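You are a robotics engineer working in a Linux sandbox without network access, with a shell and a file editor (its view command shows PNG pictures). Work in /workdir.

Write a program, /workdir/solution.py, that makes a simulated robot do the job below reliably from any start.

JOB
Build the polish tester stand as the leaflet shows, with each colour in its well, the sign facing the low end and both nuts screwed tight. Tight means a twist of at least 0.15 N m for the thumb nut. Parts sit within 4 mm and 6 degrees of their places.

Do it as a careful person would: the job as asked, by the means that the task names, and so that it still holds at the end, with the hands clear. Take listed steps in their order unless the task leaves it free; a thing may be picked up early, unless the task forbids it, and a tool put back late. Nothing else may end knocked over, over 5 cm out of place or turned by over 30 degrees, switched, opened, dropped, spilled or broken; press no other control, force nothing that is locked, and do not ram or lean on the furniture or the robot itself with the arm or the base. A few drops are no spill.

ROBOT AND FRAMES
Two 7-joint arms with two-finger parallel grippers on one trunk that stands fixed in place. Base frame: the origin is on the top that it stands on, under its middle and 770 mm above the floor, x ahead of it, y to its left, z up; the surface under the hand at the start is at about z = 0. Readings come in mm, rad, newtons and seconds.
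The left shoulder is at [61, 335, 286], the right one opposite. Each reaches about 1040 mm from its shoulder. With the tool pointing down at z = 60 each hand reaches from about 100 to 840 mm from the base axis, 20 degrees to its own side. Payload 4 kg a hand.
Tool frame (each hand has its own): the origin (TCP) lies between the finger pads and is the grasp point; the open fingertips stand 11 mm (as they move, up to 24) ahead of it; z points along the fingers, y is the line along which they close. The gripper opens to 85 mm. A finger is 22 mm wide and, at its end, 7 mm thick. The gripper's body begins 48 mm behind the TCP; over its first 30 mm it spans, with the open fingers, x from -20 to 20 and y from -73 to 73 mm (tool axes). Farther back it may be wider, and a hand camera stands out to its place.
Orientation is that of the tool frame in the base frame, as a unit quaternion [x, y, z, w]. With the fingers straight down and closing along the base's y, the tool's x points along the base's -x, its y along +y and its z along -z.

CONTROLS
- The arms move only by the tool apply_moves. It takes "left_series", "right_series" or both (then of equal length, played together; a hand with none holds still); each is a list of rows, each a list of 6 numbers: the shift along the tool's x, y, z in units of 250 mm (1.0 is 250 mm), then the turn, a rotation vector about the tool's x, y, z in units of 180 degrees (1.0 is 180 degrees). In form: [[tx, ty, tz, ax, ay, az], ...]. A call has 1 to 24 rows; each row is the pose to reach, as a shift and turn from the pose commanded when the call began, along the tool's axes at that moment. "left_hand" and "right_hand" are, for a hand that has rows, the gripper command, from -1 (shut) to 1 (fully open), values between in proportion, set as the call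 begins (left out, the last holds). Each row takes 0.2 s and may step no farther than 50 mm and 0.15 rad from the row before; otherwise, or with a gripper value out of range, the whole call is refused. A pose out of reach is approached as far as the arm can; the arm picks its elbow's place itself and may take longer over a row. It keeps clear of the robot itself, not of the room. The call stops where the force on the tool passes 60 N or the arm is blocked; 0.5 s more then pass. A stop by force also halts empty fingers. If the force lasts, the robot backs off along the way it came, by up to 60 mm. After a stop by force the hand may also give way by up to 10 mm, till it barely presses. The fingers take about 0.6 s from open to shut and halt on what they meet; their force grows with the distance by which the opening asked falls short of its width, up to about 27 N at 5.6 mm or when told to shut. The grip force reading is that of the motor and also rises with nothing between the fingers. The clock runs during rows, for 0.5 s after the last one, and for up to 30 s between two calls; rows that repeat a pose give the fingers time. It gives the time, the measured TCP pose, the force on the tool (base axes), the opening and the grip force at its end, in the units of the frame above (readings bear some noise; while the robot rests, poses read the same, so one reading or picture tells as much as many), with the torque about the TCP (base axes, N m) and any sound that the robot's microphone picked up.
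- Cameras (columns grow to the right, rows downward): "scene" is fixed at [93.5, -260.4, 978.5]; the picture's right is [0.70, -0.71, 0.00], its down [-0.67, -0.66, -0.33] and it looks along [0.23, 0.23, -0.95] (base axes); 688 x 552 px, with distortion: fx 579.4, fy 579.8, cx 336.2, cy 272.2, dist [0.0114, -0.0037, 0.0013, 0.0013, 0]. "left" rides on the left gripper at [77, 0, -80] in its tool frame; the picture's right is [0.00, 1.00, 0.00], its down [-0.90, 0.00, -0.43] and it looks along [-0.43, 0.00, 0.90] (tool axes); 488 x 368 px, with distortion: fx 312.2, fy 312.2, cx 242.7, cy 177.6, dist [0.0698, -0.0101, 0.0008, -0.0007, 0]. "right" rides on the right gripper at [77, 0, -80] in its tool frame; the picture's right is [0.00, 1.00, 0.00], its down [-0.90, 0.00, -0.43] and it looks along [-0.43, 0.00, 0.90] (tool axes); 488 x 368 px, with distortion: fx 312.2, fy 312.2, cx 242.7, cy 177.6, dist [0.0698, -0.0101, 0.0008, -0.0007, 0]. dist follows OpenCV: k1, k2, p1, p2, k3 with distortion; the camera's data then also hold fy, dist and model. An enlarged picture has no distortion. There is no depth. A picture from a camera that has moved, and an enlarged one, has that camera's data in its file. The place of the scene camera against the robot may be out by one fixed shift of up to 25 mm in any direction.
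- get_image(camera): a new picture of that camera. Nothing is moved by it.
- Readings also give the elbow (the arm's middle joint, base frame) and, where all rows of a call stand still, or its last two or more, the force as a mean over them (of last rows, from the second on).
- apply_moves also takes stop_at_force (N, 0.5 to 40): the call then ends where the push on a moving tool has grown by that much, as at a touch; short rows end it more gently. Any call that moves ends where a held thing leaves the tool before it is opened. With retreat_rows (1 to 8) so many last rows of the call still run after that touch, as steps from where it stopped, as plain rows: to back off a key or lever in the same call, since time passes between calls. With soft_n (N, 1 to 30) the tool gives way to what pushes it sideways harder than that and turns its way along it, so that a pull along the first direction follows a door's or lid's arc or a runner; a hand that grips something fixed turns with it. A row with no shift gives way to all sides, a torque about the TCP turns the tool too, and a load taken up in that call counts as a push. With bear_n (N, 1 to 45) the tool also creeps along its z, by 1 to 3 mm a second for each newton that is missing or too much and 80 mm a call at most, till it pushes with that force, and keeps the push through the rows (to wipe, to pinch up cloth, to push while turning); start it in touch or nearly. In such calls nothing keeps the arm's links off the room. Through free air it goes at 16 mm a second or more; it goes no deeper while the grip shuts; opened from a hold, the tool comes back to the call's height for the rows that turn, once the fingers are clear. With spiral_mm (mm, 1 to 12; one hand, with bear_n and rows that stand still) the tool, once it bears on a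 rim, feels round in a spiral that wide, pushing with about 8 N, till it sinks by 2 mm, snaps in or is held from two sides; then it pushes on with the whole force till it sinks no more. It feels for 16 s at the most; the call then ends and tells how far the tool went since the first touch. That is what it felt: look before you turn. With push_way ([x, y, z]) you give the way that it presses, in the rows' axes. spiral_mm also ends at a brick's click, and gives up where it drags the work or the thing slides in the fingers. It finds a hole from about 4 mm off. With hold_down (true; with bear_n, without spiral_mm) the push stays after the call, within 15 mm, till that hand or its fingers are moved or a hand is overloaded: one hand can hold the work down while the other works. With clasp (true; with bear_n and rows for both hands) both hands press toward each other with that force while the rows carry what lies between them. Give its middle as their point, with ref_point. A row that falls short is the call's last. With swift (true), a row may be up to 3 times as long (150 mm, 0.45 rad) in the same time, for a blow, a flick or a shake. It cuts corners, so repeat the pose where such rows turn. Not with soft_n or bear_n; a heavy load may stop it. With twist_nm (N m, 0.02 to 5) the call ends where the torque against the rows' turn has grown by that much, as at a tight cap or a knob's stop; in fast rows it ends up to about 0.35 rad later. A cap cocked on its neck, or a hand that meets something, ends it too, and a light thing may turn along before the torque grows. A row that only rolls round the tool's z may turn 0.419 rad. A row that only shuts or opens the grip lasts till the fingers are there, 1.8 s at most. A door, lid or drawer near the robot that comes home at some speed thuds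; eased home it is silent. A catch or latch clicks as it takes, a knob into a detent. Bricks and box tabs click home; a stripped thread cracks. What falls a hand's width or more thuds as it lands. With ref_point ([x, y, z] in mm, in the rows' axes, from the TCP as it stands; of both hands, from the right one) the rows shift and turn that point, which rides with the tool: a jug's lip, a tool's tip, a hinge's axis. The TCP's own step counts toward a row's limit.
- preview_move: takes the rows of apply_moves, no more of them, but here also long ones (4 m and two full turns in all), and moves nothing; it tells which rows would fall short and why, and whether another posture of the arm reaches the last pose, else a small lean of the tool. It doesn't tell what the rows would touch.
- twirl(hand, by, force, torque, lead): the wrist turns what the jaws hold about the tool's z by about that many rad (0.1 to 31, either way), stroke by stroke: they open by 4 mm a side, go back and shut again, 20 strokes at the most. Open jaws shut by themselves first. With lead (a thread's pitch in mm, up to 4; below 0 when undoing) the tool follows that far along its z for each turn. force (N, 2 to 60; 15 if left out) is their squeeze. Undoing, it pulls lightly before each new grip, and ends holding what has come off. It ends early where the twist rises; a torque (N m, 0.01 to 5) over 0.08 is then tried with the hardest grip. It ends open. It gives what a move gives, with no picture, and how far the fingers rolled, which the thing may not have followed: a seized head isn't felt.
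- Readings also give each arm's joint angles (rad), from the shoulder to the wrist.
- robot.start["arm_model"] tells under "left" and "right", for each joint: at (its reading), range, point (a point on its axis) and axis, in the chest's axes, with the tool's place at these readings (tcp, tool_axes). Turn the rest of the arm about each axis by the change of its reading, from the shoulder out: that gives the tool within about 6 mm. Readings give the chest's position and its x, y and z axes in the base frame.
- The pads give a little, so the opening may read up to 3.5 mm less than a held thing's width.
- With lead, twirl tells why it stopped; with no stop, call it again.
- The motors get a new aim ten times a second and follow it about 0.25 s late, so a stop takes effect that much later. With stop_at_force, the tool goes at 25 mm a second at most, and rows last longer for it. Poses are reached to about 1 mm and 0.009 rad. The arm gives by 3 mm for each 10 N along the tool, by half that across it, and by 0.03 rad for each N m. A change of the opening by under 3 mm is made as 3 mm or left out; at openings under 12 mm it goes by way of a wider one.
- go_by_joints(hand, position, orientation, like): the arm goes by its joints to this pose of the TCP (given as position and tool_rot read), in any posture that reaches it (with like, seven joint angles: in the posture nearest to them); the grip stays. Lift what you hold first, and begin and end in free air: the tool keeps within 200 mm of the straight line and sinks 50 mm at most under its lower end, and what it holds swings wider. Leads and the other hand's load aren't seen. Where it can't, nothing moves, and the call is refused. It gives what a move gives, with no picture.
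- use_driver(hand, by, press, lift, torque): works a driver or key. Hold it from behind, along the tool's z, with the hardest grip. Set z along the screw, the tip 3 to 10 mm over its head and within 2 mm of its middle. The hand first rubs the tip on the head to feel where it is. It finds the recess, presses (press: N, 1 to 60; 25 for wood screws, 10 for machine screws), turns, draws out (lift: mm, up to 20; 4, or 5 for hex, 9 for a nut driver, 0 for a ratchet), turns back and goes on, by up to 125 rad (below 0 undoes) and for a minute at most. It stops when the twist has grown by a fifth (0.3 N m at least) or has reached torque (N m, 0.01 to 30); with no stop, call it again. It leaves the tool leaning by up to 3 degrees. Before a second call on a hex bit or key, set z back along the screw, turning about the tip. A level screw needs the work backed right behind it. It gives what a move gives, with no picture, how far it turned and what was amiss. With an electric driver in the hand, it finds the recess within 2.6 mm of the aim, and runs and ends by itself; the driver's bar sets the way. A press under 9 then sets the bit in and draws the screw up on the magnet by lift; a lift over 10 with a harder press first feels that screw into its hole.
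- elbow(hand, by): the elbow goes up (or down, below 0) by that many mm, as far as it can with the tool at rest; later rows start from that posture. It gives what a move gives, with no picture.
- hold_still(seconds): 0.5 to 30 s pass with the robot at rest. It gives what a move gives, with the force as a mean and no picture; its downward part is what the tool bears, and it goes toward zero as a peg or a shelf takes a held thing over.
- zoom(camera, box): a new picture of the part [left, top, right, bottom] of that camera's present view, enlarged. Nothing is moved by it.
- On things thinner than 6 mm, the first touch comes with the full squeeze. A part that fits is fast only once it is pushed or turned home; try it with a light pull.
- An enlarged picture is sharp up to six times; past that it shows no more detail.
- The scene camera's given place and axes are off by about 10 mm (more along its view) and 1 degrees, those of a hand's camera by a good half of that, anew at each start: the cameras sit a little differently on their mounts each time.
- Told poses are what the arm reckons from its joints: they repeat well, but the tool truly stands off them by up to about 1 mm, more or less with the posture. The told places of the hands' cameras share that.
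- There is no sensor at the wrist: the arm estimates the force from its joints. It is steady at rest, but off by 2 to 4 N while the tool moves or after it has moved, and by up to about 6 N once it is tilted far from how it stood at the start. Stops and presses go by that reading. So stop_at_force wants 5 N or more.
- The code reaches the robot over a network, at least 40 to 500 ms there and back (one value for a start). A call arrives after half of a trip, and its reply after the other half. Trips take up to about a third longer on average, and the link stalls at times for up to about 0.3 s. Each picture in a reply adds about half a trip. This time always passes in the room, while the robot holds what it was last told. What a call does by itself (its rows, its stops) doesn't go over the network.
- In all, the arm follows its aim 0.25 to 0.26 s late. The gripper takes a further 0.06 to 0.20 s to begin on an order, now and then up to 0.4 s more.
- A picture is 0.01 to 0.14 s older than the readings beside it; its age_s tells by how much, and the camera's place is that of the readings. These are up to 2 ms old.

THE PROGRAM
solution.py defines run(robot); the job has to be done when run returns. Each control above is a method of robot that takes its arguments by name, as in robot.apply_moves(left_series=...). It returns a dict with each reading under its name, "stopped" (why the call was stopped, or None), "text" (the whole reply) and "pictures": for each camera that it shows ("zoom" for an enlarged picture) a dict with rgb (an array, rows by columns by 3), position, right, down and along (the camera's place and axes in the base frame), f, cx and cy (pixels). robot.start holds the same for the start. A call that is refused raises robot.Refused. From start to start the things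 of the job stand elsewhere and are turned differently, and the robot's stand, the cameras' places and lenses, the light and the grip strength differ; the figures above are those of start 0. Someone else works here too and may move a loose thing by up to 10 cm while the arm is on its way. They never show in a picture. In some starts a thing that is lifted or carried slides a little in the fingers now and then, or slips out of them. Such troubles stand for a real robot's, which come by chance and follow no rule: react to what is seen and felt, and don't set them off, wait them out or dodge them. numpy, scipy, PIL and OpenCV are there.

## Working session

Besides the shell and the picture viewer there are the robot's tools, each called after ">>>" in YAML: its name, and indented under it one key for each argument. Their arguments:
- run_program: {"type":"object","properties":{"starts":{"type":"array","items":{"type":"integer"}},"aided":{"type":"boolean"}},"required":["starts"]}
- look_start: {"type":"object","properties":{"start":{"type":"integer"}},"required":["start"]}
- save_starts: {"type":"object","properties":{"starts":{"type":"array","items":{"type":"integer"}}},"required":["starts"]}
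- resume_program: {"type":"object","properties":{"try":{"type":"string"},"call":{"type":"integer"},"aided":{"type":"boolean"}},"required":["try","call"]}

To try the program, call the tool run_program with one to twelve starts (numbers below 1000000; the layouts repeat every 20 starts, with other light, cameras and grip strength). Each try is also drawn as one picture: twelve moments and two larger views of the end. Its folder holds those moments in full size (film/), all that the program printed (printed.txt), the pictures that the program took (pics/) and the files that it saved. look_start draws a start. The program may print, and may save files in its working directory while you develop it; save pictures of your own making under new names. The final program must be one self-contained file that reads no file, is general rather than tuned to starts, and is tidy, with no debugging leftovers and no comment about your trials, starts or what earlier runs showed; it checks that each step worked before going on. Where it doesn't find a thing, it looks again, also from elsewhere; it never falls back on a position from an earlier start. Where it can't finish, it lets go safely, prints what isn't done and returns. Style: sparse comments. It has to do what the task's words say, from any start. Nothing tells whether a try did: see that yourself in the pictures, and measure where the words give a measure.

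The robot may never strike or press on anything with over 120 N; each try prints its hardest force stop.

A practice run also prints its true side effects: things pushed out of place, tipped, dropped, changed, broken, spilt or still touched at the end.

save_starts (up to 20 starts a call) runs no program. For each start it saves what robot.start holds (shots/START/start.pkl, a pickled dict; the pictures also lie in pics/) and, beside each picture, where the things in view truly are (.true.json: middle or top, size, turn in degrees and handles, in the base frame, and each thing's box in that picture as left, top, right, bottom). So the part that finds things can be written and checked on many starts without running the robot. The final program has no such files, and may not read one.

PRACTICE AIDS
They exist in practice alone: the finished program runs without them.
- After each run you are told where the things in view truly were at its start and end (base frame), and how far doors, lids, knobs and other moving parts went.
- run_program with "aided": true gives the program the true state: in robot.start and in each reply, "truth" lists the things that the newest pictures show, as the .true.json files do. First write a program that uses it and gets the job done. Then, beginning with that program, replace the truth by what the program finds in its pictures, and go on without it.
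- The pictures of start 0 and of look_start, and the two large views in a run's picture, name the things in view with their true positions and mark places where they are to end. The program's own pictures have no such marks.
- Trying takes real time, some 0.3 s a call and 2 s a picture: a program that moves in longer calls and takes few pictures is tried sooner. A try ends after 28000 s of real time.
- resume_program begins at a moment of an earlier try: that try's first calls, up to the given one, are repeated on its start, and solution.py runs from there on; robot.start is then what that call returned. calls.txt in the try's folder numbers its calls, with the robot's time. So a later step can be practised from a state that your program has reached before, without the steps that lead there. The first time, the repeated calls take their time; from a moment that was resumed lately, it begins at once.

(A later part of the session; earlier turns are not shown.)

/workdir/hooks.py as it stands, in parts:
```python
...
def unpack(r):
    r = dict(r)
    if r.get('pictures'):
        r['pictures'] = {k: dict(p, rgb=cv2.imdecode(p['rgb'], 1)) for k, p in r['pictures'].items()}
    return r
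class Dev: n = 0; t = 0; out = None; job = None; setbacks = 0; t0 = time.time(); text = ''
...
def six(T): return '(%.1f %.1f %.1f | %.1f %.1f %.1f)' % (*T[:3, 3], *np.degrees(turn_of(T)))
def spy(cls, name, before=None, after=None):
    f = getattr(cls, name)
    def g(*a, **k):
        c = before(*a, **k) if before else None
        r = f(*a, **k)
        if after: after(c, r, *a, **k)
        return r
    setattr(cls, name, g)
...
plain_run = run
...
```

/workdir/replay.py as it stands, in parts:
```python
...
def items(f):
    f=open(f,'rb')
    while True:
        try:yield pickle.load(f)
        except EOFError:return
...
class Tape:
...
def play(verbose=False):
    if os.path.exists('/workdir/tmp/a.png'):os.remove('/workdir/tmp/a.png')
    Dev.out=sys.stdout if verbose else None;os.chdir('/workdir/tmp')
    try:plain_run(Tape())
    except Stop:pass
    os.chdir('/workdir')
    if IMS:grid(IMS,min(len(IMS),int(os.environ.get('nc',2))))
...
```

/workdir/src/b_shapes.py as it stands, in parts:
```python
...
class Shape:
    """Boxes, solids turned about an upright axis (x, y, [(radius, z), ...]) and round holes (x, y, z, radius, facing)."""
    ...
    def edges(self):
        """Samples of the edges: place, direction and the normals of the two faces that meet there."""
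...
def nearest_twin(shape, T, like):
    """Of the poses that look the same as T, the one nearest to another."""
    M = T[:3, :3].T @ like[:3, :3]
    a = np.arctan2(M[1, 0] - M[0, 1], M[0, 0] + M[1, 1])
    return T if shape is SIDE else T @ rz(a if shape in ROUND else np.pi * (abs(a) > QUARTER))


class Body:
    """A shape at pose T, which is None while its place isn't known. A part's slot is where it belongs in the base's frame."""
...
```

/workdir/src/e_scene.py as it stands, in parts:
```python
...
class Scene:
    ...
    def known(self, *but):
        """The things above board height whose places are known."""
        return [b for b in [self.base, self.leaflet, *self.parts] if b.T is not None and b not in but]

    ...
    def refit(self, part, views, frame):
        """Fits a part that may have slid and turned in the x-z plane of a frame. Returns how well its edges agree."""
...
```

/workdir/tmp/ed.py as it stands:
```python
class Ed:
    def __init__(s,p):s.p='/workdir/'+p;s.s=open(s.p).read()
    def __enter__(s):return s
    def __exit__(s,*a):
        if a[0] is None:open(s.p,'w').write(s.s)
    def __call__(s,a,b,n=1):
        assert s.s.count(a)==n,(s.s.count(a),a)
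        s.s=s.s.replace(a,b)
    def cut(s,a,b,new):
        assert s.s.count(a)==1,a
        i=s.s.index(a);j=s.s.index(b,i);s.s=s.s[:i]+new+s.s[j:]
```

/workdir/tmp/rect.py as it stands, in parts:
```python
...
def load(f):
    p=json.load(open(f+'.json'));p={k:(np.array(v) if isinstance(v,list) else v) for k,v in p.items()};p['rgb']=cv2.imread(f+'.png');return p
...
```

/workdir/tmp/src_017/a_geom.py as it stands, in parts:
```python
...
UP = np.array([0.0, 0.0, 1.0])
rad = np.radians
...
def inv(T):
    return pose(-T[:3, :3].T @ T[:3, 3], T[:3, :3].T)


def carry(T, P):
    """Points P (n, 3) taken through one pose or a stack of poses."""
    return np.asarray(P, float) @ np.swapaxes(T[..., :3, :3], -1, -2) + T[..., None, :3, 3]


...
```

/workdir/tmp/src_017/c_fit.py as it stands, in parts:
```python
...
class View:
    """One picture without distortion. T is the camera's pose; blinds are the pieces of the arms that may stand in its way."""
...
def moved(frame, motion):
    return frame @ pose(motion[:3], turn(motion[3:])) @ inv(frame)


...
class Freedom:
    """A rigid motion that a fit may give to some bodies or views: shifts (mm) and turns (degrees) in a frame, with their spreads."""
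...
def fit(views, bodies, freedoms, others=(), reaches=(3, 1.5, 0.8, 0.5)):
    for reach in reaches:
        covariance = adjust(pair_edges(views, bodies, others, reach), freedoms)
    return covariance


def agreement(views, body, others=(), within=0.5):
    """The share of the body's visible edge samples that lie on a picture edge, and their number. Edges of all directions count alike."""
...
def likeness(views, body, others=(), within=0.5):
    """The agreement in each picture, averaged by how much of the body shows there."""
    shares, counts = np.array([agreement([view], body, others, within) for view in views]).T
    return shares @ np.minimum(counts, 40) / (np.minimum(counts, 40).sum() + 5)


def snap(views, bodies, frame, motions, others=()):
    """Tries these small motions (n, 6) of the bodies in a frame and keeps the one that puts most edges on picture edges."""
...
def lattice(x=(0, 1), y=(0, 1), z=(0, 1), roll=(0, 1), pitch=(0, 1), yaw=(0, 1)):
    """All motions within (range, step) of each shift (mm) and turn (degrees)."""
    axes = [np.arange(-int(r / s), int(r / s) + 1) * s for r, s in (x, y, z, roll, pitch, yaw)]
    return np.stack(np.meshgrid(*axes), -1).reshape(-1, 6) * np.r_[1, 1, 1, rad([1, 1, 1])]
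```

View /workdir/tmp/a.png

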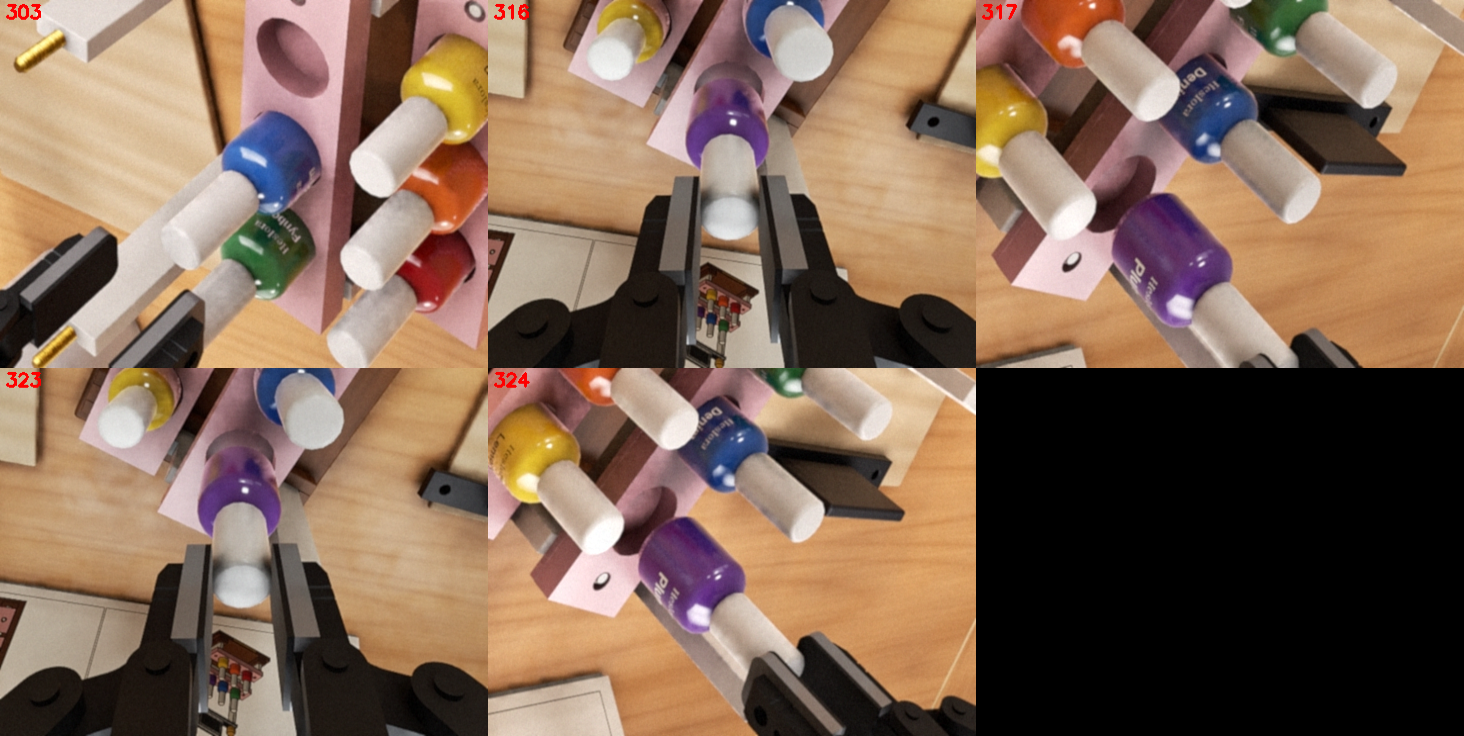

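```bash
cd /workdir; cat replay.py; cat src/d_find.py
```

```text
# replay.py runs/DIR [calls whose pictures to draw ...]; old=1 env uses the run's own code
import sys,os,glob,pickle
d=sys.argv[1].rstrip('/');d=d if os.path.exists(d) else sorted(glob.glob('/workdir/runs/'+d+'*'))[0];WANT=[int(a) for a in sys.argv[2:] if a.isdigit()]
exec(open('/workdir/dev.py').read())
if os.environ.get('old'):exec(open(d+'/solution.py').read().split('\nCONFIG=')[0])
_src=open(d+'/solution.py').read();CONFIG={k:v for k,v in eval(_src.split('\nCONFIG=')[1].split('\n')[0]).items() if k=='drop'};RESUME=None
exec('# ====='+_src.split('# =================',1)[1] if os.environ.get('old') else open('/workdir/hooks.py').read())
def items(f):
    f=open(f,'rb')
    while True:
        try:yield pickle.load(f)
        except EOFError:return
VIEWS={};IMS=[];SNAP={}
class Tape:
    class Refused(Exception):pass
    def __init__(s):s.it=items(d+'/rec.pkl');st,Dev.state=next(s.it);s.start=unpack(st)
    def __getattr__(s,name):
        def call(**k):
            if Dev.n in VIEWS:
                sc=Dev.job.scene;SNAP[Dev.n]=[Body(b.shape,b.T,b.colour,b.name) for b in sc.known()]
                if Dev.n in WANT:
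                    im=draw(VIEWS[Dev.n],sc.known(),float(os.environ.get('k',1.3)));cv2.putText(im,str(Dev.n),(5,18),0,.6,(0,0,255),2);IMS.append(im)
            if WANT and Dev.n>=max(WANT):raise Stop()
            try:n,nm,kk,r=next(s.it)
            except StopIteration:raise Stop()
            if nm!=name:print('diverged at',n,name,nm);raise Stop()
            Dev.n=n;Dev.t=r.get('t',Dev.t);Dev.reply=r;return unpack(r)
        return call
def looked(c,v,a,*k):VIEWS[Dev.n]=v;v.truth=Dev.reply.get('truth');v.held=a.held and a.held.name
spy(Arm,'look',None,looked)
def play(verbose=False):
    if os.path.exists('/workdir/tmp/a.png'):os.remove('/workdir/tmp/a.png')
    Dev.out=sys.stdout if verbose else None;os.chdir('/workdir/tmp')
    try:plain_run(Tape())
    except Stop:pass
    os.chdir('/workdir')
    if IMS:grid(IMS,min(len(IMS),int(os.environ.get('nc',2))))
d=os.path.abspath(d)
if __name__=='__main__':play(bool(os.environ.get('v')))


# ---------------------------------------------------------------- finding things by their colours

# Each colour as it looks beside wood of colour WOOD: two shades that it ranges between, and how far it strays from them.
WOOD = (195, 150, 98)
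PALETTE = {"wood": ((200, 160, 111), (170, 124, 76), 0.028), "board": ((206, 187, 152), (137, 112, 84), 0.028),
           "white": ((232, 230, 225), (180, 171, 157), 0.028),
           "brown": ((150, 98, 66), (108, 65, 38), 0.036), "pink": ((224, 194, 195), (134, 94, 97), 0.023),
           "black": ((92, 93, 95), (22, 18, 15), 0.055), "gold": ((156, 105, 29), (125, 74, 9), 0.055),
           "red": ((135, 58, 47), (151, 26, 26), 0.064), "orange": ((190, 104, 58), (183, 76, 22), 0.05),
           "yellow": ((172, 143, 62), (178, 140, 25), 0.055), "green": ((80, 100, 62), (60, 115, 63), 0.075),
           "blue": ((70, 80, 100), (48, 76, 130), 0.057), "purple": ((104, 74, 100), (88, 50, 110), 0.065)}


def tone(rgb):
    """Brightness and two colour ratios."""
    return np.log(np.asarray(rgb, np.float32) + 10) @ np.array([[0.1, 1, 0], [0.1, -1, 1], [0.1, 0, -1]], np.float32)


def wood_tone(view, guess, steady):
    """The tone of the table's wood in a picture. With steady, only its brightness may differ from the guess."""
    F = tone(cv2.blur(view.rgb, (3, 3))[::4, ::4]).reshape(-1, 3)
    for width in (0.08, 0.08) if steady else (0.2, 0.12, 0.08):
        like = F[(np.linalg.norm((F - guess)[:, 1:], axis=1) < width) & (np.abs(F[:, 0] - guess[0]) < 0.15)]
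        if len(like) > 300:
            guess = np.r_[np.median(like[:, 0]), guess[1:]] if steady else np.median(like, 0)
    return guess


def colour_odds(rgb, wood):
    """For each colour of the palette, the chance that these pixels show it."""
    F = tone(rgb) - np.float32(wood) + tone(WOOD)
    odds = {}
    for name, (a, b, stray) in PALETTE.items():
        D, along = F - tone(a), tone(b) - tone(a)
        length = float(np.linalg.norm(along))
        t = D @ (along / length)
        far = np.einsum("...k,...k", D, D) - t * t + (t - np.clip(t, 0, length)) ** 2
        odds[name] = 1 / np.square(np.square(1 + far / (5 * stray ** 2))) / (stray ** 2 * (length + 2.5 * stray))
    odds["black"] += 3 * np.clip((tone((55, 55, 55))[0] - F[..., 0]) / 0.1, 0, 1)
    total = sum(odds.values()) + 0.3
    return {name: p / total for name, p in odds.items()}


def odds_of(view):
    if view.odds is None:
        view.odds = colour_odds(cv2.GaussianBlur(view.rgb, (0, 0), 0.7), view.wood)
    return view.odds


def clear_of(view, bodies):
    """A picture that is 0 where these bodies or the arms stand and 1 elsewhere."""
    mask = np.ones(view.rgb.shape[:2], np.uint8)
    for body in [*bodies, *view.blinds]:
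        for corners in body.shape.silhouette():
            P = carry(body.T, corners)
            if view.pixel(P).max() * view.f > 20:
                cv2.fillConvexPoly(mask, cv2.convexHull(np.rint(np.clip(view.project(P), -1e5, 1e5)).astype(np.int32)), 0)
    return cv2.erode(mask, np.ones((3, 3), np.uint8)).astype(np.float32)


class Evidence:
    """The chance of each colour on level planes over a part of the table, from several views, known bodies left out."""

    def __init__(self, views, lo, hi, cell, known):
        self.views, self.lo, self.cell = views, np.asarray(lo, float), cell
        self.size = tuple(np.ceil((np.asarray(hi) - lo) / cell).astype(int) + 1)
        self.masks = [clear_of(v, known) for v in views]
        self.pictures, self.levels = {}, {}

    def warped(self, pictures, z):
        total = np.zeros(self.size[::-1], np.float32)
        for view, picture in zip(self.views, pictures):
            K = np.array([[view.f, 0, view.centre[0]], [0, view.f, view.centre[1]], [0, 0, 1]])
            H = K @ inv(view.T)[:3] @ np.array([[self.cell, 0, self.lo[0]], [0, self.cell, self.lo[1]], [0, 0, z], [0, 0, 1]])
            total += cv2.warpPerspective(picture, H, self.size, flags=cv2.INTER_LINEAR | cv2.WARP_INVERSE_MAP)
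        return total

    def level(self, colour, z):
        z = round(z / 5) * 5
        if colour not in self.pictures:
            self.pictures[colour] = [odds_of(v)[colour] * m for v, m in zip(self.views, self.masks)]
        if z not in self.levels:
            self.levels[z] = self.warped(self.masks, z) + 0.15
        if (colour, z) not in self.levels:
            self.levels[colour, z] = (self.warped(self.pictures[colour], z) + 0.03) / self.levels[z]
        return self.levels[colour, z]


def border(points, offset, count=32):
    """Level points spread along the outline of some points, so far outside it."""
    corners = cv2.convexHull(points[:, :2].astype(np.float32))[:, 0]
    rim = np.concatenate([np.linspace(a, b, 2 + int(np.linalg.norm(b - a)))[:-1] + offset * unit((b - a)[::-1] * (1, -1))
                          for a, b in zip(corners, np.roll(corners, -1, 0))])
    return np.c_[rim[np.linspace(0, len(rim), count, endpoint=False).astype(int)], np.zeros(count)]


def patches_of(body):
    """The colours that a body shows, each with points where it does."""
    shape, P = body.shape, body.shape.skin
    if shape in PLATES:
        P = border(shape.edges[:, 0], -8, 48) + shape.boxes[0, 1, 2] * UP
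    patches = [(body.colour, P)]
    if shape is BOTTLE:
        patches = [(body.colour, P[P[:, 2] < 34]), ("white", P[P[:, 2] > 42])]
    return [(colour, carry(body.T, P)) for colour, P in patches]


def pattern(bodies):
    """The bodies' coloured patches, then a ring of points round the first body where its colour should have ended."""
    first, edge = bodies[0], bodies[0].shape.edges[:, 0]
    if first.shape in PLATES:
        around = carry(first.T, border(edge, 8, 48) + first.shape.boxes[0, 1, 2] * UP)
    else:
        around = border(carry(first.T, edge), 7) + (first.heights[0] + 6) * UP
    return [patch for b in bodies for patch in patches_of(b)] + [(first.colour, around)]


def search(views, bodies, headings, lo, hi, known=(), cell=4.0, count=2):
    """The likeliest places between lo and hi for a group of bodies that is given at the origin, as (score, motion)."""
    patches = pattern(bodies)
    pad = int(max(np.linalg.norm(P[:, :2], axis=1).max() for _, P in patches) / cell) + 2
    evidence = Evidence(views, np.asarray(lo) - pad * cell, np.asarray(hi) + pad * cell, cell, known)
    layers = [[evidence.level(colour, z) for z in P[:, 2]] for colour, P in patches]
    nx, ny = np.array(evidence.size) - 2 * pad
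    best, facing = np.full((ny, nx), -1, np.float32), np.zeros((ny, nx))
    for a in headings:
        means = np.zeros((len(patches), ny, nx), np.float32)
        for mean, (_, P), levels in zip(means, patches, layers):
            for (i, j), level in zip(np.rint(carry(rz(a), P)[:, :2] / cell).astype(int) + pad, levels):
                cv2.scaleAdd(level[j:j + ny, i:i + nx], 1 / len(P), mean, mean)
        score = means[:-1].prod(0) ** (1 / (len(means) - 1)) * (1 - 0.8 * means[-1])
        facing[score > best] = a
        best = np.maximum(best, score)
    found, r = [], int(max(22, bodies[0].shape.radius / 2) / cell)
    for _ in range(count):
        j, i = np.unravel_index(best.argmax(), best.shape)
        found.append((float(best[j, i]), at(lo[0] + i * cell, lo[1] + j * cell) @ rz(facing[j, i])))
        best[max(j - r, 0):j + r + 1, max(i - r, 0):i + r + 1] = -1
    return found


def headings_for(shape, rest):
    level = abs(rest[2, 2]) > 0.99
    if shape in ROUND and level:
        return [0.0]
    return np.arange(0, np.pi if level and shape in (BASE, TRAY, BRACE, SIGN) else 2 * np.pi, min(0.25, 7 / shape.radius))


def presence(view, body, others):
    """How much of its colour a body shows where it is thought to be. None if too little of it is in view."""
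    colour, P = patches_of(body)[0]
    seen = view.sees(P, others, border=8)
    return float(sample(odds_of(view)[colour], view.project(P[seen])).mean()) if seen.mean() > 0.45 else None


def guess_poses(views, part, known, near, count=4):
    """Poses, of any turn, in which a part fills the space near a point where the pictures show its colour and no known body does."""
    cell, shape, rng = 4.0, part.shape, np.random.default_rng(0)
    lo, size = np.r_[near[:2] - 180, -2 * cell], np.array([91, 91, 56])
    P = lo + cell * np.indices(size).reshape(3, -1).T
    solid = P[:, 2] < -1
    for body in known:
        close = np.linalg.norm(P - body.middle, axis=1) < body.shape.radius
        solid[close] |= body.shape.distance(carry(inv(body.T), P[close])) < -1.5
    patches, spaces = patches_of(Body(shape, UPRIGHT, part.colour)), []
    seen = [view.sees(P, [b for b in known if b.colour]) for view in views]
    for colour, _ in patches:
        votes = np.zeros(len(P), np.float32)
        for view, shown in zip(views, seen):
            vote = (np.minimum(2 * odds_of(view)[colour], 1) - 0.5) * clear_of(view, [b for b in known if b.colour == colour])
            votes[shown] += sample(vote, view.project(P[shown]))
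        spaces.append(np.where(solid, -len(views), votes).reshape(size))
    points = [np.r_[Q, rim] for (_, Q), rim in zip(patches, rims_of(shape))]

    def score(R, p):
        cells = [np.clip(np.rint((Q @ R.transpose(0, 2, 1) + p[:, None] - lo) / cell), 0, size - 1).astype(int) for Q in points]
        return sum(space[c[..., 0], c[..., 1], c[..., 2]].mean(1) * weight for space, c, weight in zip(spaces, cells, (1, 0.5)))

    likely = np.maximum(uniform_filter(spaces[0], 2).ravel(), 1e-3).astype(float) ** 4
    R = Rotation.random(40000, rng).as_matrix()
    p = rng.choice(P, len(R), p=likely / likely.sum()) - np.einsum("nij,nj->ni", R, rng.choice(points[0], len(R)))
    for spread, keep in zip(np.geomspace(12, 1.5, 14), np.geomspace(600, 150, 14).astype(int)):
        best = np.argsort(-score(R, p))[:keep]
        R, p = R[best, None], p[best, None]
        jitter = rng.normal(size=(2, keep, 30, 3)) * (np.arange(30) > 0)[:, None] * spread
        turned = turn(jitter[0].reshape(-1, 3) / shape.radius).reshape(keep, 30, 3, 3) @ R
        p = p + (R - turned) @ shape.middle + jitter[1] / 2
        pick = score(turned.reshape(-1, 3, 3), p.reshape(-1, 3)).reshape(keep, 30).argmax(1)
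        R, p = turned[np.arange(keep), pick], p[np.arange(keep), pick]
    poses = []
    for k in np.argsort(-score(R, p)):
        T = pose(p[k], R[k])
        if len(poses) < count and all(np.dot(apart(other, nearest_twin(shape, T, other)), (1, shape.radius)) > 14 for other in poses):
            poses.append(T)
    return poses


def rims_of(shape):
    """Points just inside a shape's edges, for each of its patches."""
    E = shape.edges[::1 + len(shape.edges) // 70]
    P = E[:, 0] - 1.2 * (E[:, 2] + E[:, 3])
    return [P[P[:, 2] < 34], P[P[:, 2] > 42]] if shape is BOTTLE else [P]


def sheet(view, T, us, vs):
    """The picture's colours on a grid in the plane z = 0 of a frame, a row for each v."""
    P = carry(T, np.stack([*np.meshgrid(us, vs), np.zeros((len(vs), len(us)))], -1))
    return sample(view.rgb.astype(np.float32), view.project(P)), P


def gold_strip(view, T):
    """How much yellower the middle of the base's -y edge is than the rest of that edge."""
    us = np.arange(-76, 77, 2.0)
    rgb, P = sheet(view, T @ at(z=FLOOR_Z - 1), us, np.arange(-86, -78, 0.5))
    seen = view.sees(P[8], [])
    yellow = np.log((rgb[..., 1] + 10) / (rgb[..., 2] + 10))
    middle, ends = seen & (abs(us) < 41), seen & (abs(us) > 50)
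    if middle.sum() < 20 or ends.sum() < 8:
        return 0.0
    return float((np.median(yellow[:, middle], 1) - np.median(yellow[:, ends], 1)).max())


def lettering(view, T):
    """How much the middle of the sign's -y face stands out from its margins."""
    us = np.arange(-35, 35.1, 0.5)
    rgb, _ = sheet(view, T @ at(y=-4) @ rx(QUARTER), us, np.arange(15, 46, 0.5))
    warm = rgb[..., 0] + rgb[..., 1] - 1.5 * rgb[..., 2]
    return float(np.percentile(warm[:, abs(us) < 17], 88) - np.percentile(warm[:, abs(us) > 25], 70))
```

```bash
cd /workdir; cat > tmp/e1.py <<'E'
exec(open('tmp/ed.py').read())
with Ed('replay.py') as r:
    r("s.start=unpack(st)\n","""s.start=unpack(st)
    def skip(s,n):
        sts=[x for x in items(d+'/states.pkl') if x['n']<n]
        if sts:
            Dev.state=sts[-1]
            while next(s.it)[0]<Dev.state['n']:pass
        return s
""")
    r("plain_run(Tape())","plain_run(Tape().skip(int(os.environ.get('f',min(WANT or [0])))))")
E
python3 tmp/e1.py; cat > tmp/t73.py <<'E'
import sys,os
sys.argv=['x','runs/021_start100','316','317'];__name__='x'
exec(open('replay.py').read())
CAP=[]
def cap(s,p,v,f):CAP.append((s,p,v,f,p.T))
spy(Scene,'refit',cap)
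play(True)
s,p,views,frame,T0=CAP[-1];others=s.known(p,s.leaflet)
print(len(CAP),[v.size for v in views])
for dz in range(10,34,2):
    trial=Body(p.shape,moved(frame,[0,0,dz,0,0,0])@T0)
    fit(views, [trial], [Freedom([trial], frame, (2, 0.7, 2), (0.5, 1.5, 0.5))], others, (1.5, 1, 0.6, 0.5))
    print(dz,six(inv(frame)@trial.T@inv(T0)@frame),[tuple(np.round(agreement([v],trial,others),2)) for v in views],likeness(views,trial,others))
for pitch in (0,-5,5,-10,10,-16,16,-24,24):
    trial = Body(p.shape, moved(frame, [0, 0, 0, 0, rad(pitch or 0), 0]) @ T0)
    snap(views, [trial], frame, lattice(x=(22, 1), z=(34, 1), pitch=(4, min(2.0, 50 / p.shape.radius))), others)
    print(pitch,six(inv(frame)@trial.T@inv(T0)@frame),end='')
    fit(views, [trial], [Freedom([trial], frame, (2, 0.7, 2), (0.5, 1.5, 0.5))], others, (1.5, 1, 0.6, 0.5))
    print(six(inv(frame)@trial.T@inv(T0)@frame),likeness(views,trial,others))
pickle.dump((views and [(v.rgb,v.T,v.f,v.centre) for v in views]),open('tmp/v.pkl','wb'))
E
time python3 tmp/t73.py 2>&1 | tail -30
```

```text
[310 569s] feel False to go 0.5 F [ 2.  -0.6  1. ]  q3 0.01
[311 570s] grip 0 -> 17.6
[314 576s] stand 0.72 (-0.6 -0.3 -0.0 | -0.1 0.1 0.1) s[-0.   0.2] s[-0.2  0.2] t[-0.   0.5] t[-0.2 -0.1]
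[316 579s] stand 0.69 (0.3 0.4 -0.1 | -0.0 -0.1 0.1) s[-0.  0.] s[-0.1  0.4] t[-0.1  0.2] t[-0.1 -0. ]
[317 579s] line_up True 0.66 [ 0.5 -0.8 -0.9] ['0.00', '0.63', '0.51', '0.09']
[317 579s] load 0.00 (-0.0 0.0 -0.0 | 0.0 0.0 0.0)
purple tester: it doesn't look as expected between the fingers
[317 579s] SETBACK x.Setback: it doesn't look as expected between the fingers
1 [array([488, 372]), array([488, 372])]
10 (-1.7 -0.1 11.6 | -0.0 -0.6 0.0) [(np.float64(0.31), np.float64(96.0)), (np.float64(0.25), np.float64(119.0))] 0.266845289429932
12 (-1.8 -0.0 13.8 | 0.1 -0.4 0.0) [(np.float64(0.37), np.float64(101.0)), (np.float64(0.27), np.float64(121.0))] 0.30129442274690765
14 (-1.5 -0.2 17.2 | -0.2 -0.9 -0.0) [(np.float64(0.45), np.float64(108.0)), (np.float64(0.31), np.float64(127.0))] 0.35593338755525716
16 (-1.9 0.0 18.9 | 0.2 -0.1 -0.0) [(np.float64(0.47), np.float64(109.0)), (np.float64(0.42), np.float64(132.0))] 0.419655003676511
18 (-1.6 -0.2 20.0 | -0.1 -0.7 0.0) [(np.float64(0.46), np.float64(115.0)), (np.float64(0.32), np.float64(135.0))] 0.3676581706106409
20 (-1.4 -0.2 21.4 | -0.2 -0.9 0.0) [(np.float64(0.67), np.float64(117.0)), (np.float64(0.59), np.float64(136.0))] 0.5922825502331308
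22 (-1.6 -0.1 21.8 | -0.0 -0.7 0.0) [(np.float64(0.67), np.float64(116.0)), (np.float64(0.51), np.float64(136.0))] 0.5545388742082494
24 (-1.6 -0.1 24.4 | -0.0 -0.8 -0.0) [(np.float64(0.37), np.float64(122.0)), (np.float64(0.32), np.float64(137.0))] 0.32445052009485886
26 (-1.6 -0.0 27.7 | -0.2 -0.7 -0.0) [(np.float64(0.36), np.float64(130.0)), (np.float64(0.28), np.float64(139.0))] 0.3022870904186995
28 (-1.5 -0.1 29.4 | -0.5 0.7 0.0) [(np.float64(0.3), np.float64(133.0)), (np.float64(0.25), np.float64(145.0))] 0.25551919307632254
30 (-1.5 -0.1 31.0 | -0.4 0.1 0.0) [(np.float64(0.24), np.float64(137.0)), (np.float64(0.28), np.float64(142.0))] 0.24722571307339683
32 (-1.5 0.0 33.0 | -0.4 0.8 0.0) [(np.float64(0.23), np.float64(140.0)), (np.float64(0.27), np.float64(144.0))] 0.2368697286139375
0 (-4.0 0.0 21.0 | 0.0 -2.4 -0.0)(-3.7 0.3 21.5 | 0.6 -1.0 -0.0) 0.3259296175888701
-5 (-5.0 0.0 22.0 | -0.0 -2.6 -0.0)(-4.3 0.0 21.7 | 0.4 -1.1 -0.0) 0.3273587925755637
5 (-7.0 0.0 22.0 | -0.0 3.8 -0.0)(-4.6 0.2 20.9 | 0.3 2.7 -0.0) 0.3683034315339467
-10 (-20.0 0.0 34.0 | 0.0 -13.6 -0.0)(-19.9 0.1 34.2 | 0.1 -14.8 0.0) 0.21938171827898267
10 (-12.0 0.0 24.0 | -0.0 13.6 -0.0)(-11.5 0.0 23.4 | 0.1 13.2 -0.0) 0.2187495998754743
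-16 (2.0 0.0 -11.0 | 0.0 -13.6 -0.0)(0.6 0.0 -10.3 | -0.1 -12.9 -0.0) 0.3105407443063535
16 (-10.0 0.0 24.0 | -0.0 12.4 -0.0)(-9.0 -0.1 24.3 | 0.0 11.0 0.0) 0.2738241436495687
-24 (2.0 0.0 8.0 | 0.0 -22.8 -0.0)(2.8 -0.0 7.5 | -0.1 -22.2 -0.0) 0.27617194736775563
24 (-14.0 0.0 26.0 | -0.0 21.6 -0.0)(-14.3 0.1 26.2 | 0.3 20.7 -0.1) 0.21171292165606334
real	0m5.665s
user	0m7.417s
sys	0m0.311s
```

View /workdir/tmp/a.png

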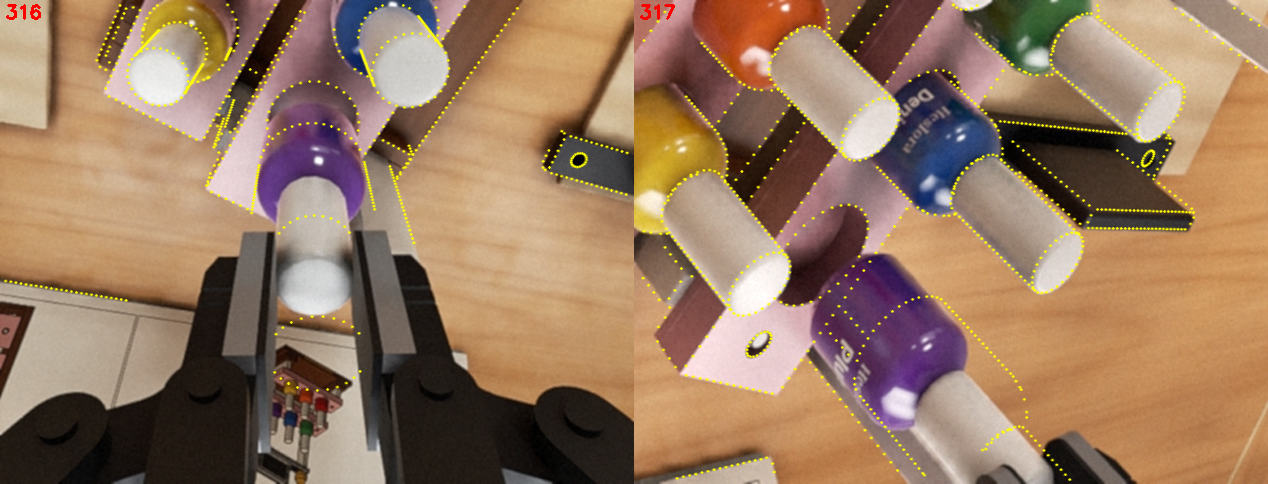

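```bash
cd /workdir; cat > tmp/caps.py <<'E'
# caps.py DIR : saves the inputs of refit/study calls
import sys,os
os.environ['old']='1';sys.argv=sys.argv[:2];__name__='x'
exec(open('replay.py').read())
CAP=[]
NAMES={id(v):k for k,v in list(globals().items()) if isinstance(v,Shape)}
def sh(s):
    if id(s) in NAMES:return NAMES[id(s)]
    return ('boxes',s.boxes)
def B(b):return (sh(b.shape),b.T,b.colour,b.name)
def V(v):return dict(rgb=cv2.imencode('.png',v.rgb)[1],f=v.f,centre=v.centre,T=v.T,told=v.told,blinds=[B(b) for b in v.blinds],wood=v.wood)
def pre(s,p,v,f):return p.T
def cap(c,r,s,p,v,f):
    a=[a for a in Dev.job.arms if a.held is p]
    CAP.append(dict(kind='load' if a else 'verify',n=Dev.n,part=B(p),T0=c,frame=f,views=[V(w) for w in v],others=[B(b) for b in s.known(p,s.leaflet)],r=r))
spy(Scene,'refit',pre,cap)
def pre2(s,p,v):return p.T
def cap2(c,r,s,p,v):CAP.append(dict(kind='study',n=Dev.n,part=B(p),T0=c,views=[V(w) for w in v],others=[B(b) for b in s.known(p,s.leaflet)],r=r,boards=[b.T for b in s.boards]))
spy(Scene,'study',pre2,cap2)
play()
pickle.dump(CAP,open(d+'/caps.pkl','wb'));print(d,len(CAP),Dev.n)
E
export OMP_NUM_THREADS=1; time (ls -d runs/016* runs/020* runs/021* | xargs -P2 -n1 python3 tmp/caps.py 2>&1 | grep -E "workdir|diverged|Error")
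```

```text
/workdir/runs/016_start66 86 637
/workdir/runs/016_start79 91 650
real	4m12.671s
user	7m15.330s
sys	0m29.675s
```

```bash
cd /workdir; ls -la runs/*/caps.pkl; export OMP_NUM_THREADS=1; time python3 tmp/caps.py runs/021_start100 2>&1 | tail -5
```

```text
-rw-r--r-- 1 agent agent 52180123 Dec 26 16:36 runs/016_start66/caps.pkl
-rw-r--r-- 1 agent agent 57944107 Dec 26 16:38 runs/016_start79/caps.pkl
purple tester: it doesn't look as expected between the fingers
purple tester: it doesn't look as expected between the fingers
purple tester: it doesn't look as expected between the fingers
purple tester: it doesn't look as expected between the fingers
/workdir/runs/021_start100 66 426
real	1m41.175s
user	1m36.829s
sys	0m3.322s
```

```bash
cd /workdir; free -g | head -2; sed -i 's/^CAP=\[\]$/CAP=[]\nclass Last(dict):\n    def __setitem__(s,k,v):s.clear();dict.__setitem__(s,k,v)\nVIEWS=Last()/' tmp/caps.py; export OMP_NUM_THREADS=1; (for d in runs/020_start10[34] runs/021_start115 runs/016_start77; do python3 tmp/caps.py $d 2>&1 | tail -1; done > tmp/c1.txt &  for d in runs/020_start113 runs/021_start11[78] runs/016_start80; do python3 tmp/caps.py $d 2>&1 | tail -1; done > tmp/c2.txt &) ; cat > tmp/t74.py <<'E'
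exec(open('dev.py').read())
def unB(b):return Body(globals()[b[0]] if isinstance(b[0],str) else Shape(b[0][1]),*b[1:])
def unV(d):
    v=View(dict(f=d['f'],cx=d['centre'][0],cy=d['centre'][1],rgb=cv2.imdecode(d['rgb'],1),position=d['told'][:3,3],right=d['told'][:3,0],down=d['told'][:3,1],along=d['told'][:3,2]),np.eye(4),[unB(b) for b in d['blinds']])
    v.T=d['T'];v.wood=d['wood'];return v
class S(Scene):
    def known(s,*but):return s.others
def caps(pat,kind):
    for f in sorted(glob.glob('runs/%s/caps.pkl'%pat)):
        for c in pickle.load(open(f,'rb')):
            if c['kind']==kind:c['run']=f[5:-9];yield c
def err(p,T):
    return np.linalg.norm(p.points-carry(nearest_twin(p.shape,T,p.T),p.shape.edges[:,0]),axis=1).max()
if __name__=='__main__':
    half=int(sys.argv[2]);sc=S();stats={};k=0;t0=time.time()
    for c in caps(sys.argv[1],'load'):
        k+=1
        if k%int(os.environ.get('m',2))!=half or c['r']<.5:continue
        rng=np.random.default_rng(k);views=[unV(v) for v in c['views']];sc.others=[unB(b) for b in c['others']];p=unB(c['part']);truth=p.T;F=c['frame']
        down=F[:3,:3].T@-UP;slide=down*(1,0,1)*rng.uniform(0,27)+rng.normal(size=3)*(2,0,1)
        pitch=rng.normal()*rad(7)*(rng.random()<.5)
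        p.T=inv(moved(F,np.r_[slide,0,pitch,0]))@truth
        r=sc.refit(p,views,F);e=err(p,truth);key=(c['part'][0],len(views));stats.setdefault(key,[]).append(e<2.5)
        if e>2.5:print(c['run'],c['n'],key,'slide',slide.round(),'pitch %.0f'%np.degrees(pitch),'was %.2f now %.2f err %.1f'%(c['r'],r,e))
    print({k:(sum(v),len(v)) for k,v in sorted(stats.items())},time.time()-t0)
E
sleep 420; cat tmp/c1.txt tmp/c2.txt
```

```text
               total        used        free      shared  buff/cache   available
Mem:               3           0           3           0           0           3
/workdir/runs/020_start103 84 663
/workdir/runs/020_start104 101 684
/workdir/runs/021_start115 82 640
/workdir/runs/020_start113 83 625
/workdir/runs/021_start117 83 652
/workdir/runs/021_start118 76 611
```

```bash
cd /workdir; export OMP_NUM_THREADS=1; cat dev.py | head -20; (python3 tmp/t74.py '02*' 0 > tmp/o1.txt & python3 tmp/t74.py '02*' 1 > tmp/o2.txt; wait); cat tmp/o1.txt tmp/o2.txt
```

```text
import glob,pickle,sys,time,json,os
for _f in sorted(glob.glob('/workdir/src/*.py')):exec(compile(open(_f).read(),_f,'exec'))
np.set_printoptions(precision=2,suppress=True,linewidth=170)
NOM=pose([77,0,-80],Rotation.from_matrix(np.array([[0,1,0],[-.9028,0,-.43],[-.43,0,.9028]]).T).as_matrix())
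SHAPES={'base':BASE,'side':SIDE,'brace':BRACE,'tray':TRAY,'sign':SIGN,'polish tester':BOTTLE,'nut':NUT}
def truth_bodies(truth):
    L={(t['name'],tuple(t['centre'])):t for l in truth if l for t in l};out=[]
    for t in L.values():
        for k,S in SHAPES.items():
            if k in t['name'] and 'board' not in t['name']:
                if any(b.name==t['name'] and np.linalg.norm(b.middle-t['centre'])<20 for b in out):continue
                tilt=t['tilt'];T=at(*t['centre'])@rz(rad(t['yaw']))
                if tilt:
                    T=T@rx(rad(-tilt if S is SIGN or (S is BOTTLE and t['yaw']<0 and t['centre'][0]>400) or (S is BOTTLE and t['yaw']>0 and t['centre'][0]<400) else tilt))
                b=Body(S,T@at(*-S.middle));b.name=t['name'];b.tilt=tilt;out.append(b)
    return out
def survey_data():
    D={}
    for f in sorted(glob.glob('/workdir/runs/00[67]_start*/data.pkl')):
        s=int(f.split('start')[1].split('/')[0])
020_start103 74 ('SIDE', 2) slide [-1.  0. 26.] pitch -11 was 0.59 now 0.35 err 54.4
020_start103 102 ('BRACE', 2) slide [ 7.  0. 14.] pitch 7 was 0.76 now 0.66 err 9.4
020_start103 149 ('TRAY', 2) slide [-2. -0. 26.] pitch -2 was 0.78 now 0.00 err 28.8
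020_start103 258 ('BOTTLE', 2) slide [2. 0. 8.] pitch 3 was 0.60 now 0.58 err 3.0
020_start104 101 ('BRACE', 1) slide [ 4.  0. 21.] pitch -0 was 0.64 now 0.45 err 6.1
020_start104 128 ('BRACE', 2) slide [1. 0. 4.] pitch 0 was 0.80 now 0.79 err 9.2
020_start104 264 ('BOTTLE', 2) slide [ 1.  0. 20.] pitch 3 was 0.82 now 0.47 err 9.8
020_start104 287 ('BOTTLE', 2) slide [ 0. -0.  7.] pitch -5 was 0.58 now 0.57 err 5.4
020_start104 440 ('NUT', 1) slide [11.  0.  9.] pitch 0 was 0.74 now 0.46 err 17.7
020_start104 465 ('NUT', 2) slide [-2.  0. 10.] pitch 10 was 0.77 now 0.67 err 2.5
020_start104 577 ('NUT', 2) slide [-0.  0. 21.] pitch -10 was 0.74 now 0.39 err 3.4
020_start104 587 ('NUT', 2) slide [-0.  0. 24.] pitch -0 was 0.74 now 0.32 err 33.4
020_start113 244 ('BOTTLE', 2) slide [ 3. -0. 18.] pitch -0 was 0.57 now 0.34 err 32.5
020_start113 265 ('BOTTLE', 2) slide [-3.  0. 26.] pitch 3 was 0.62 now 0.33 err 41.0
020_start113 286 ('BOTTLE', 2) slide [ 1.  0. 23.] pitch -0 was 0.53 now 0.33 err 22.3
020_start113 361 ('NUT', 2) slide [ 1. -0. 23.] pitch 0 was 0.81 now 0.37 err 35.3
020_start113 494 ('NUT', 1) slide [ 8.  0. 25.] pitch 7 was 0.74 now 0.35 err 45.8
020_start113 520 ('NUT', 2) slide [ 0.  0. 22.] pitch 5 was 0.75 now 0.31 err 25.8
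020_start113 528 ('NUT', 2) slide [ 0.  0. 25.] pitch -0 was 0.76 now 0.30 err 32.5
021_start100 162 ('BOTTLE', 2) slide [-1.  0. 23.] pitch -0 was 0.56 now 0.42 err 48.2
021_start100 252 ('BOTTLE', 1) slide [ 2.  0. 12.] pitch 0 was 0.63 now 0.41 err 15.3
021_start100 299 ('BOTTLE', 2) slide [-1.  0. 26.] pitch -0 was 0.71 now 0.36 err 32.0
021_start115 179 ('BOTTLE', 2) slide [ 2.  0. 19.] pitch 0 was 0.60 now 0.39 err 20.2
021_start115 204 ('BOTTLE', 2) slide [-1.  0.  6.] pitch 6 was 0.62 now 0.59 err 2.7
021_start115 226 ('BOTTLE', 2) slide [ 4. -0. 24.] pitch 0 was 0.63 now 0.38 err 42.8
021_start115 273 ('BOTTLE', 2) slide [ 1.  0. 25.] pitch -0 was 0.62 now 0.45 err 46.2
021_start115 295 ('BOTTLE', 2) slide [-6. -0. 25.] pitch -4 was 0.64 now 0.40 err 37.0
021_start115 345 ('NUT', 1) slide [ 2. -0. 16.] pitch -0 was 0.77 now 0.36 err 43.9
021_start117 187 ('BOTTLE', 2) slide [-1.  0. 24.] pitch -1 was 0.66 now 0.36 err 21.6
021_start117 255 ('BOTTLE', 2) slide [-3.  0. 16.] pitch 8 was 0.57 now 0.53 err 12.4
021_start117 300 ('BOTTLE', 2) slide [ 4.  0. 26.] pitch 0 was 0.64 now 0.38 err 42.3
021_start117 320 ('BOTTLE', 2) slide [-2.  0. 27.] pitch 2 was 0.67 now 0.34 err 37.0
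021_start117 558 ('NUT', 2) slide [ 1. -0. 18.] pitch 10 was 0.81 now 0.35 err 24.6
021_start118 126 ('BRACE', 2) slide [ 7.  0. 22.] pitch -0 was 0.83 now 0.37 err 24.0
021_start118 194 ('BOTTLE', 2) slide [-0.  0. 17.] pitch -1 was 0.65 now 0.49 err 21.8
021_start118 243 ('BOTTLE', 2) slide [ 1. -0.  3.] pitch 8 was 0.69 now 0.59 err 3.6
021_start118 312 ('BOTTLE', 2) slide [ 0. -0.  3.] pitch 0 was 0.66 now 0.60 err 4.8
021_start118 519 ('NUT', 2) slide [ 0.  0. 28.] pitch -3 was 0.81 now 0.46 err 42.0
{('BOTTLE', 1): (np.int64(1), 2), ('BOTTLE', 2): (np.int64(25), 45), ('BRACE', 1): (np.int64(0), 1), ('BRACE', 2): (np.int64(4), 7), ('NUT', 1): (np.int64(4), 7), ('NUT', 2): (np.int64(10), 18), ('SIDE', 2): (np.int64(16), 17), ('SIGN', 2): (np.int64(8), 8), ('TRAY', 2): (np.int64(13), 14)} 163.06588649749756
020_start103 262 ('BOTTLE', 2) slide [ 2.  0. 23.] pitch -0 was 0.67 now 0.54 err 30.4
020_start103 286 ('BOTTLE', 2) slide [ 0. -0. 16.] pitch 0 was 0.69 now 0.40 err 12.2
020_start103 386 ('NUT', 2) slide [ 1.  0. 23.] pitch 5 was 0.84 now 0.40 err 30.2
020_start104 93 ('BRACE', 2) slide [ 7.  0. 25.] pitch -9 was 0.63 now 0.00 err 39.9
020_start104 212 ('BOTTLE', 1) slide [ 5.  0. 26.] pitch -2 was 0.74 now 0.36 err 18.2
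020_start104 306 ('BOTTLE', 2) slide [ 3.  0. 16.] pitch -7 was 0.57 now 0.45 err 2.9
020_start104 313 ('BOTTLE', 2) slide [ 1. -0.  9.] pitch 0 was 0.52 now 0.46 err 2.8
020_start104 335 ('BOTTLE', 2) slide [ 4.  0. 15.] pitch 9 was 0.62 now 0.35 err 16.0
020_start104 423 ('NUT', 1) slide [8. 0. 8.] pitch 10 was 0.69 now 0.60 err 2.5
020_start113 202 ('BOTTLE', 2) slide [-2.  0. 27.] pitch 4 was 0.61 now 0.37 err 27.9
020_start113 248 ('BOTTLE', 2) slide [ 2. -0. 17.] pitch -0 was 0.73 now 0.48 err 29.7
020_start113 269 ('BOTTLE', 2) slide [-1.  0. 14.] pitch -0 was 0.71 now 0.51 err 11.4
020_start113 290 ('BOTTLE', 2) slide [-4.  0. 26.] pitch -0 was 0.70 now 0.37 err 11.4
021_start100 100 ('BRACE', 2) slide [ 8.  0. 24.] pitch -2 was 0.69 now 0.36 err 16.1
021_start100 122 ('TRAY', 2) slide [ 3.  0. 26.] pitch 1 was 0.61 now 0.00 err 27.4
021_start115 208 ('BOTTLE', 2) slide [-4.  0. 13.] pitch 2 was 0.77 now 0.42 err 9.6
021_start115 375 ('NUT', 2) slide [ 0.  0. 27.] pitch -0 was 0.85 now 0.37 err 38.6
021_start115 536 ('NUT', 2) slide [-1.  0. 26.] pitch 0 was 0.70 now 0.00 err 25.8
021_start117 99 ('BRACE', 2) slide [ 6.  0. 18.] pitch -0 was 0.81 now 0.49 err 14.6
021_start117 183 ('BOTTLE', 2) slide [ 3.  0. 25.] pitch 3 was 0.71 now 0.40 err 43.8
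021_start117 251 ('BOTTLE', 2) slide [-0.  0. 12.] pitch 0 was 0.53 now 0.40 err 2.9
021_start117 275 ('BOTTLE', 2) slide [-2. -0. 18.] pitch 0 was 0.55 now 0.42 err 3.6
021_start117 296 ('BOTTLE', 2) slide [-1. -0. 25.] pitch -0 was 0.66 now 0.00 err 25.0
021_start117 317 ('BOTTLE', 2) slide [-1. -0. 23.] pitch 0 was 0.53 now 0.00 err 23.3
021_start117 324 ('BOTTLE', 2) slide [-2.  0. 22.] pitch -0 was 0.72 now 0.31 err 7.7
021_start117 392 ('NUT', 2) slide [-1. -0. 23.] pitch 5 was 0.73 now 0.42 err 37.5
021_start117 552 ('NUT', 2) slide [ 2. -0. 15.] pitch -12 was 0.82 now 0.00 err 17.3
021_start118 239 ('BOTTLE', 2) slide [ 0.  0. 11.] pitch 6 was 0.52 now 0.42 err 4.7
021_start118 260 ('BOTTLE', 1) slide [ 1.  0. 12.] pitch 3 was 0.62 now 0.43 err 35.9
021_start118 308 ('BOTTLE', 2) slide [10. -0. 25.] pitch 0 was 0.63 now 0.46 err 41.2
021_start118 331 ('BOTTLE', 2) slide [ 1.  0. 13.] pitch 6 was 0.52 now 0.44 err 3.7
021_start118 357 ('SIGN', 2) slide [-0.  0.  9.] pitch -0 was 0.76 now 0.76 err 3.2
021_start118 378 ('NUT', 1) slide [ 4.  0. 20.] pitch 0 was 0.80 now 0.00 err 20.3
021_start118 515 ('NUT', 2) slide [ 1.  0. 17.] pitch -0 was 0.83 now 0.43 err 26.5
{('BOTTLE', 1): (np.int64(2), 4), ('BOTTLE', 2): (np.int64(27), 46), ('BRACE', 2): (np.int64(7), 10), ('NUT', 1): (np.int64(3), 5), ('NUT', 2): (np.int64(12), 18), ('SIDE', 2): (np.int64(16), 16), ('SIGN', 2): (np.int64(6), 7), ('TRAY', 2): (np.int64(13), 14)} 166.16718316078186
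```

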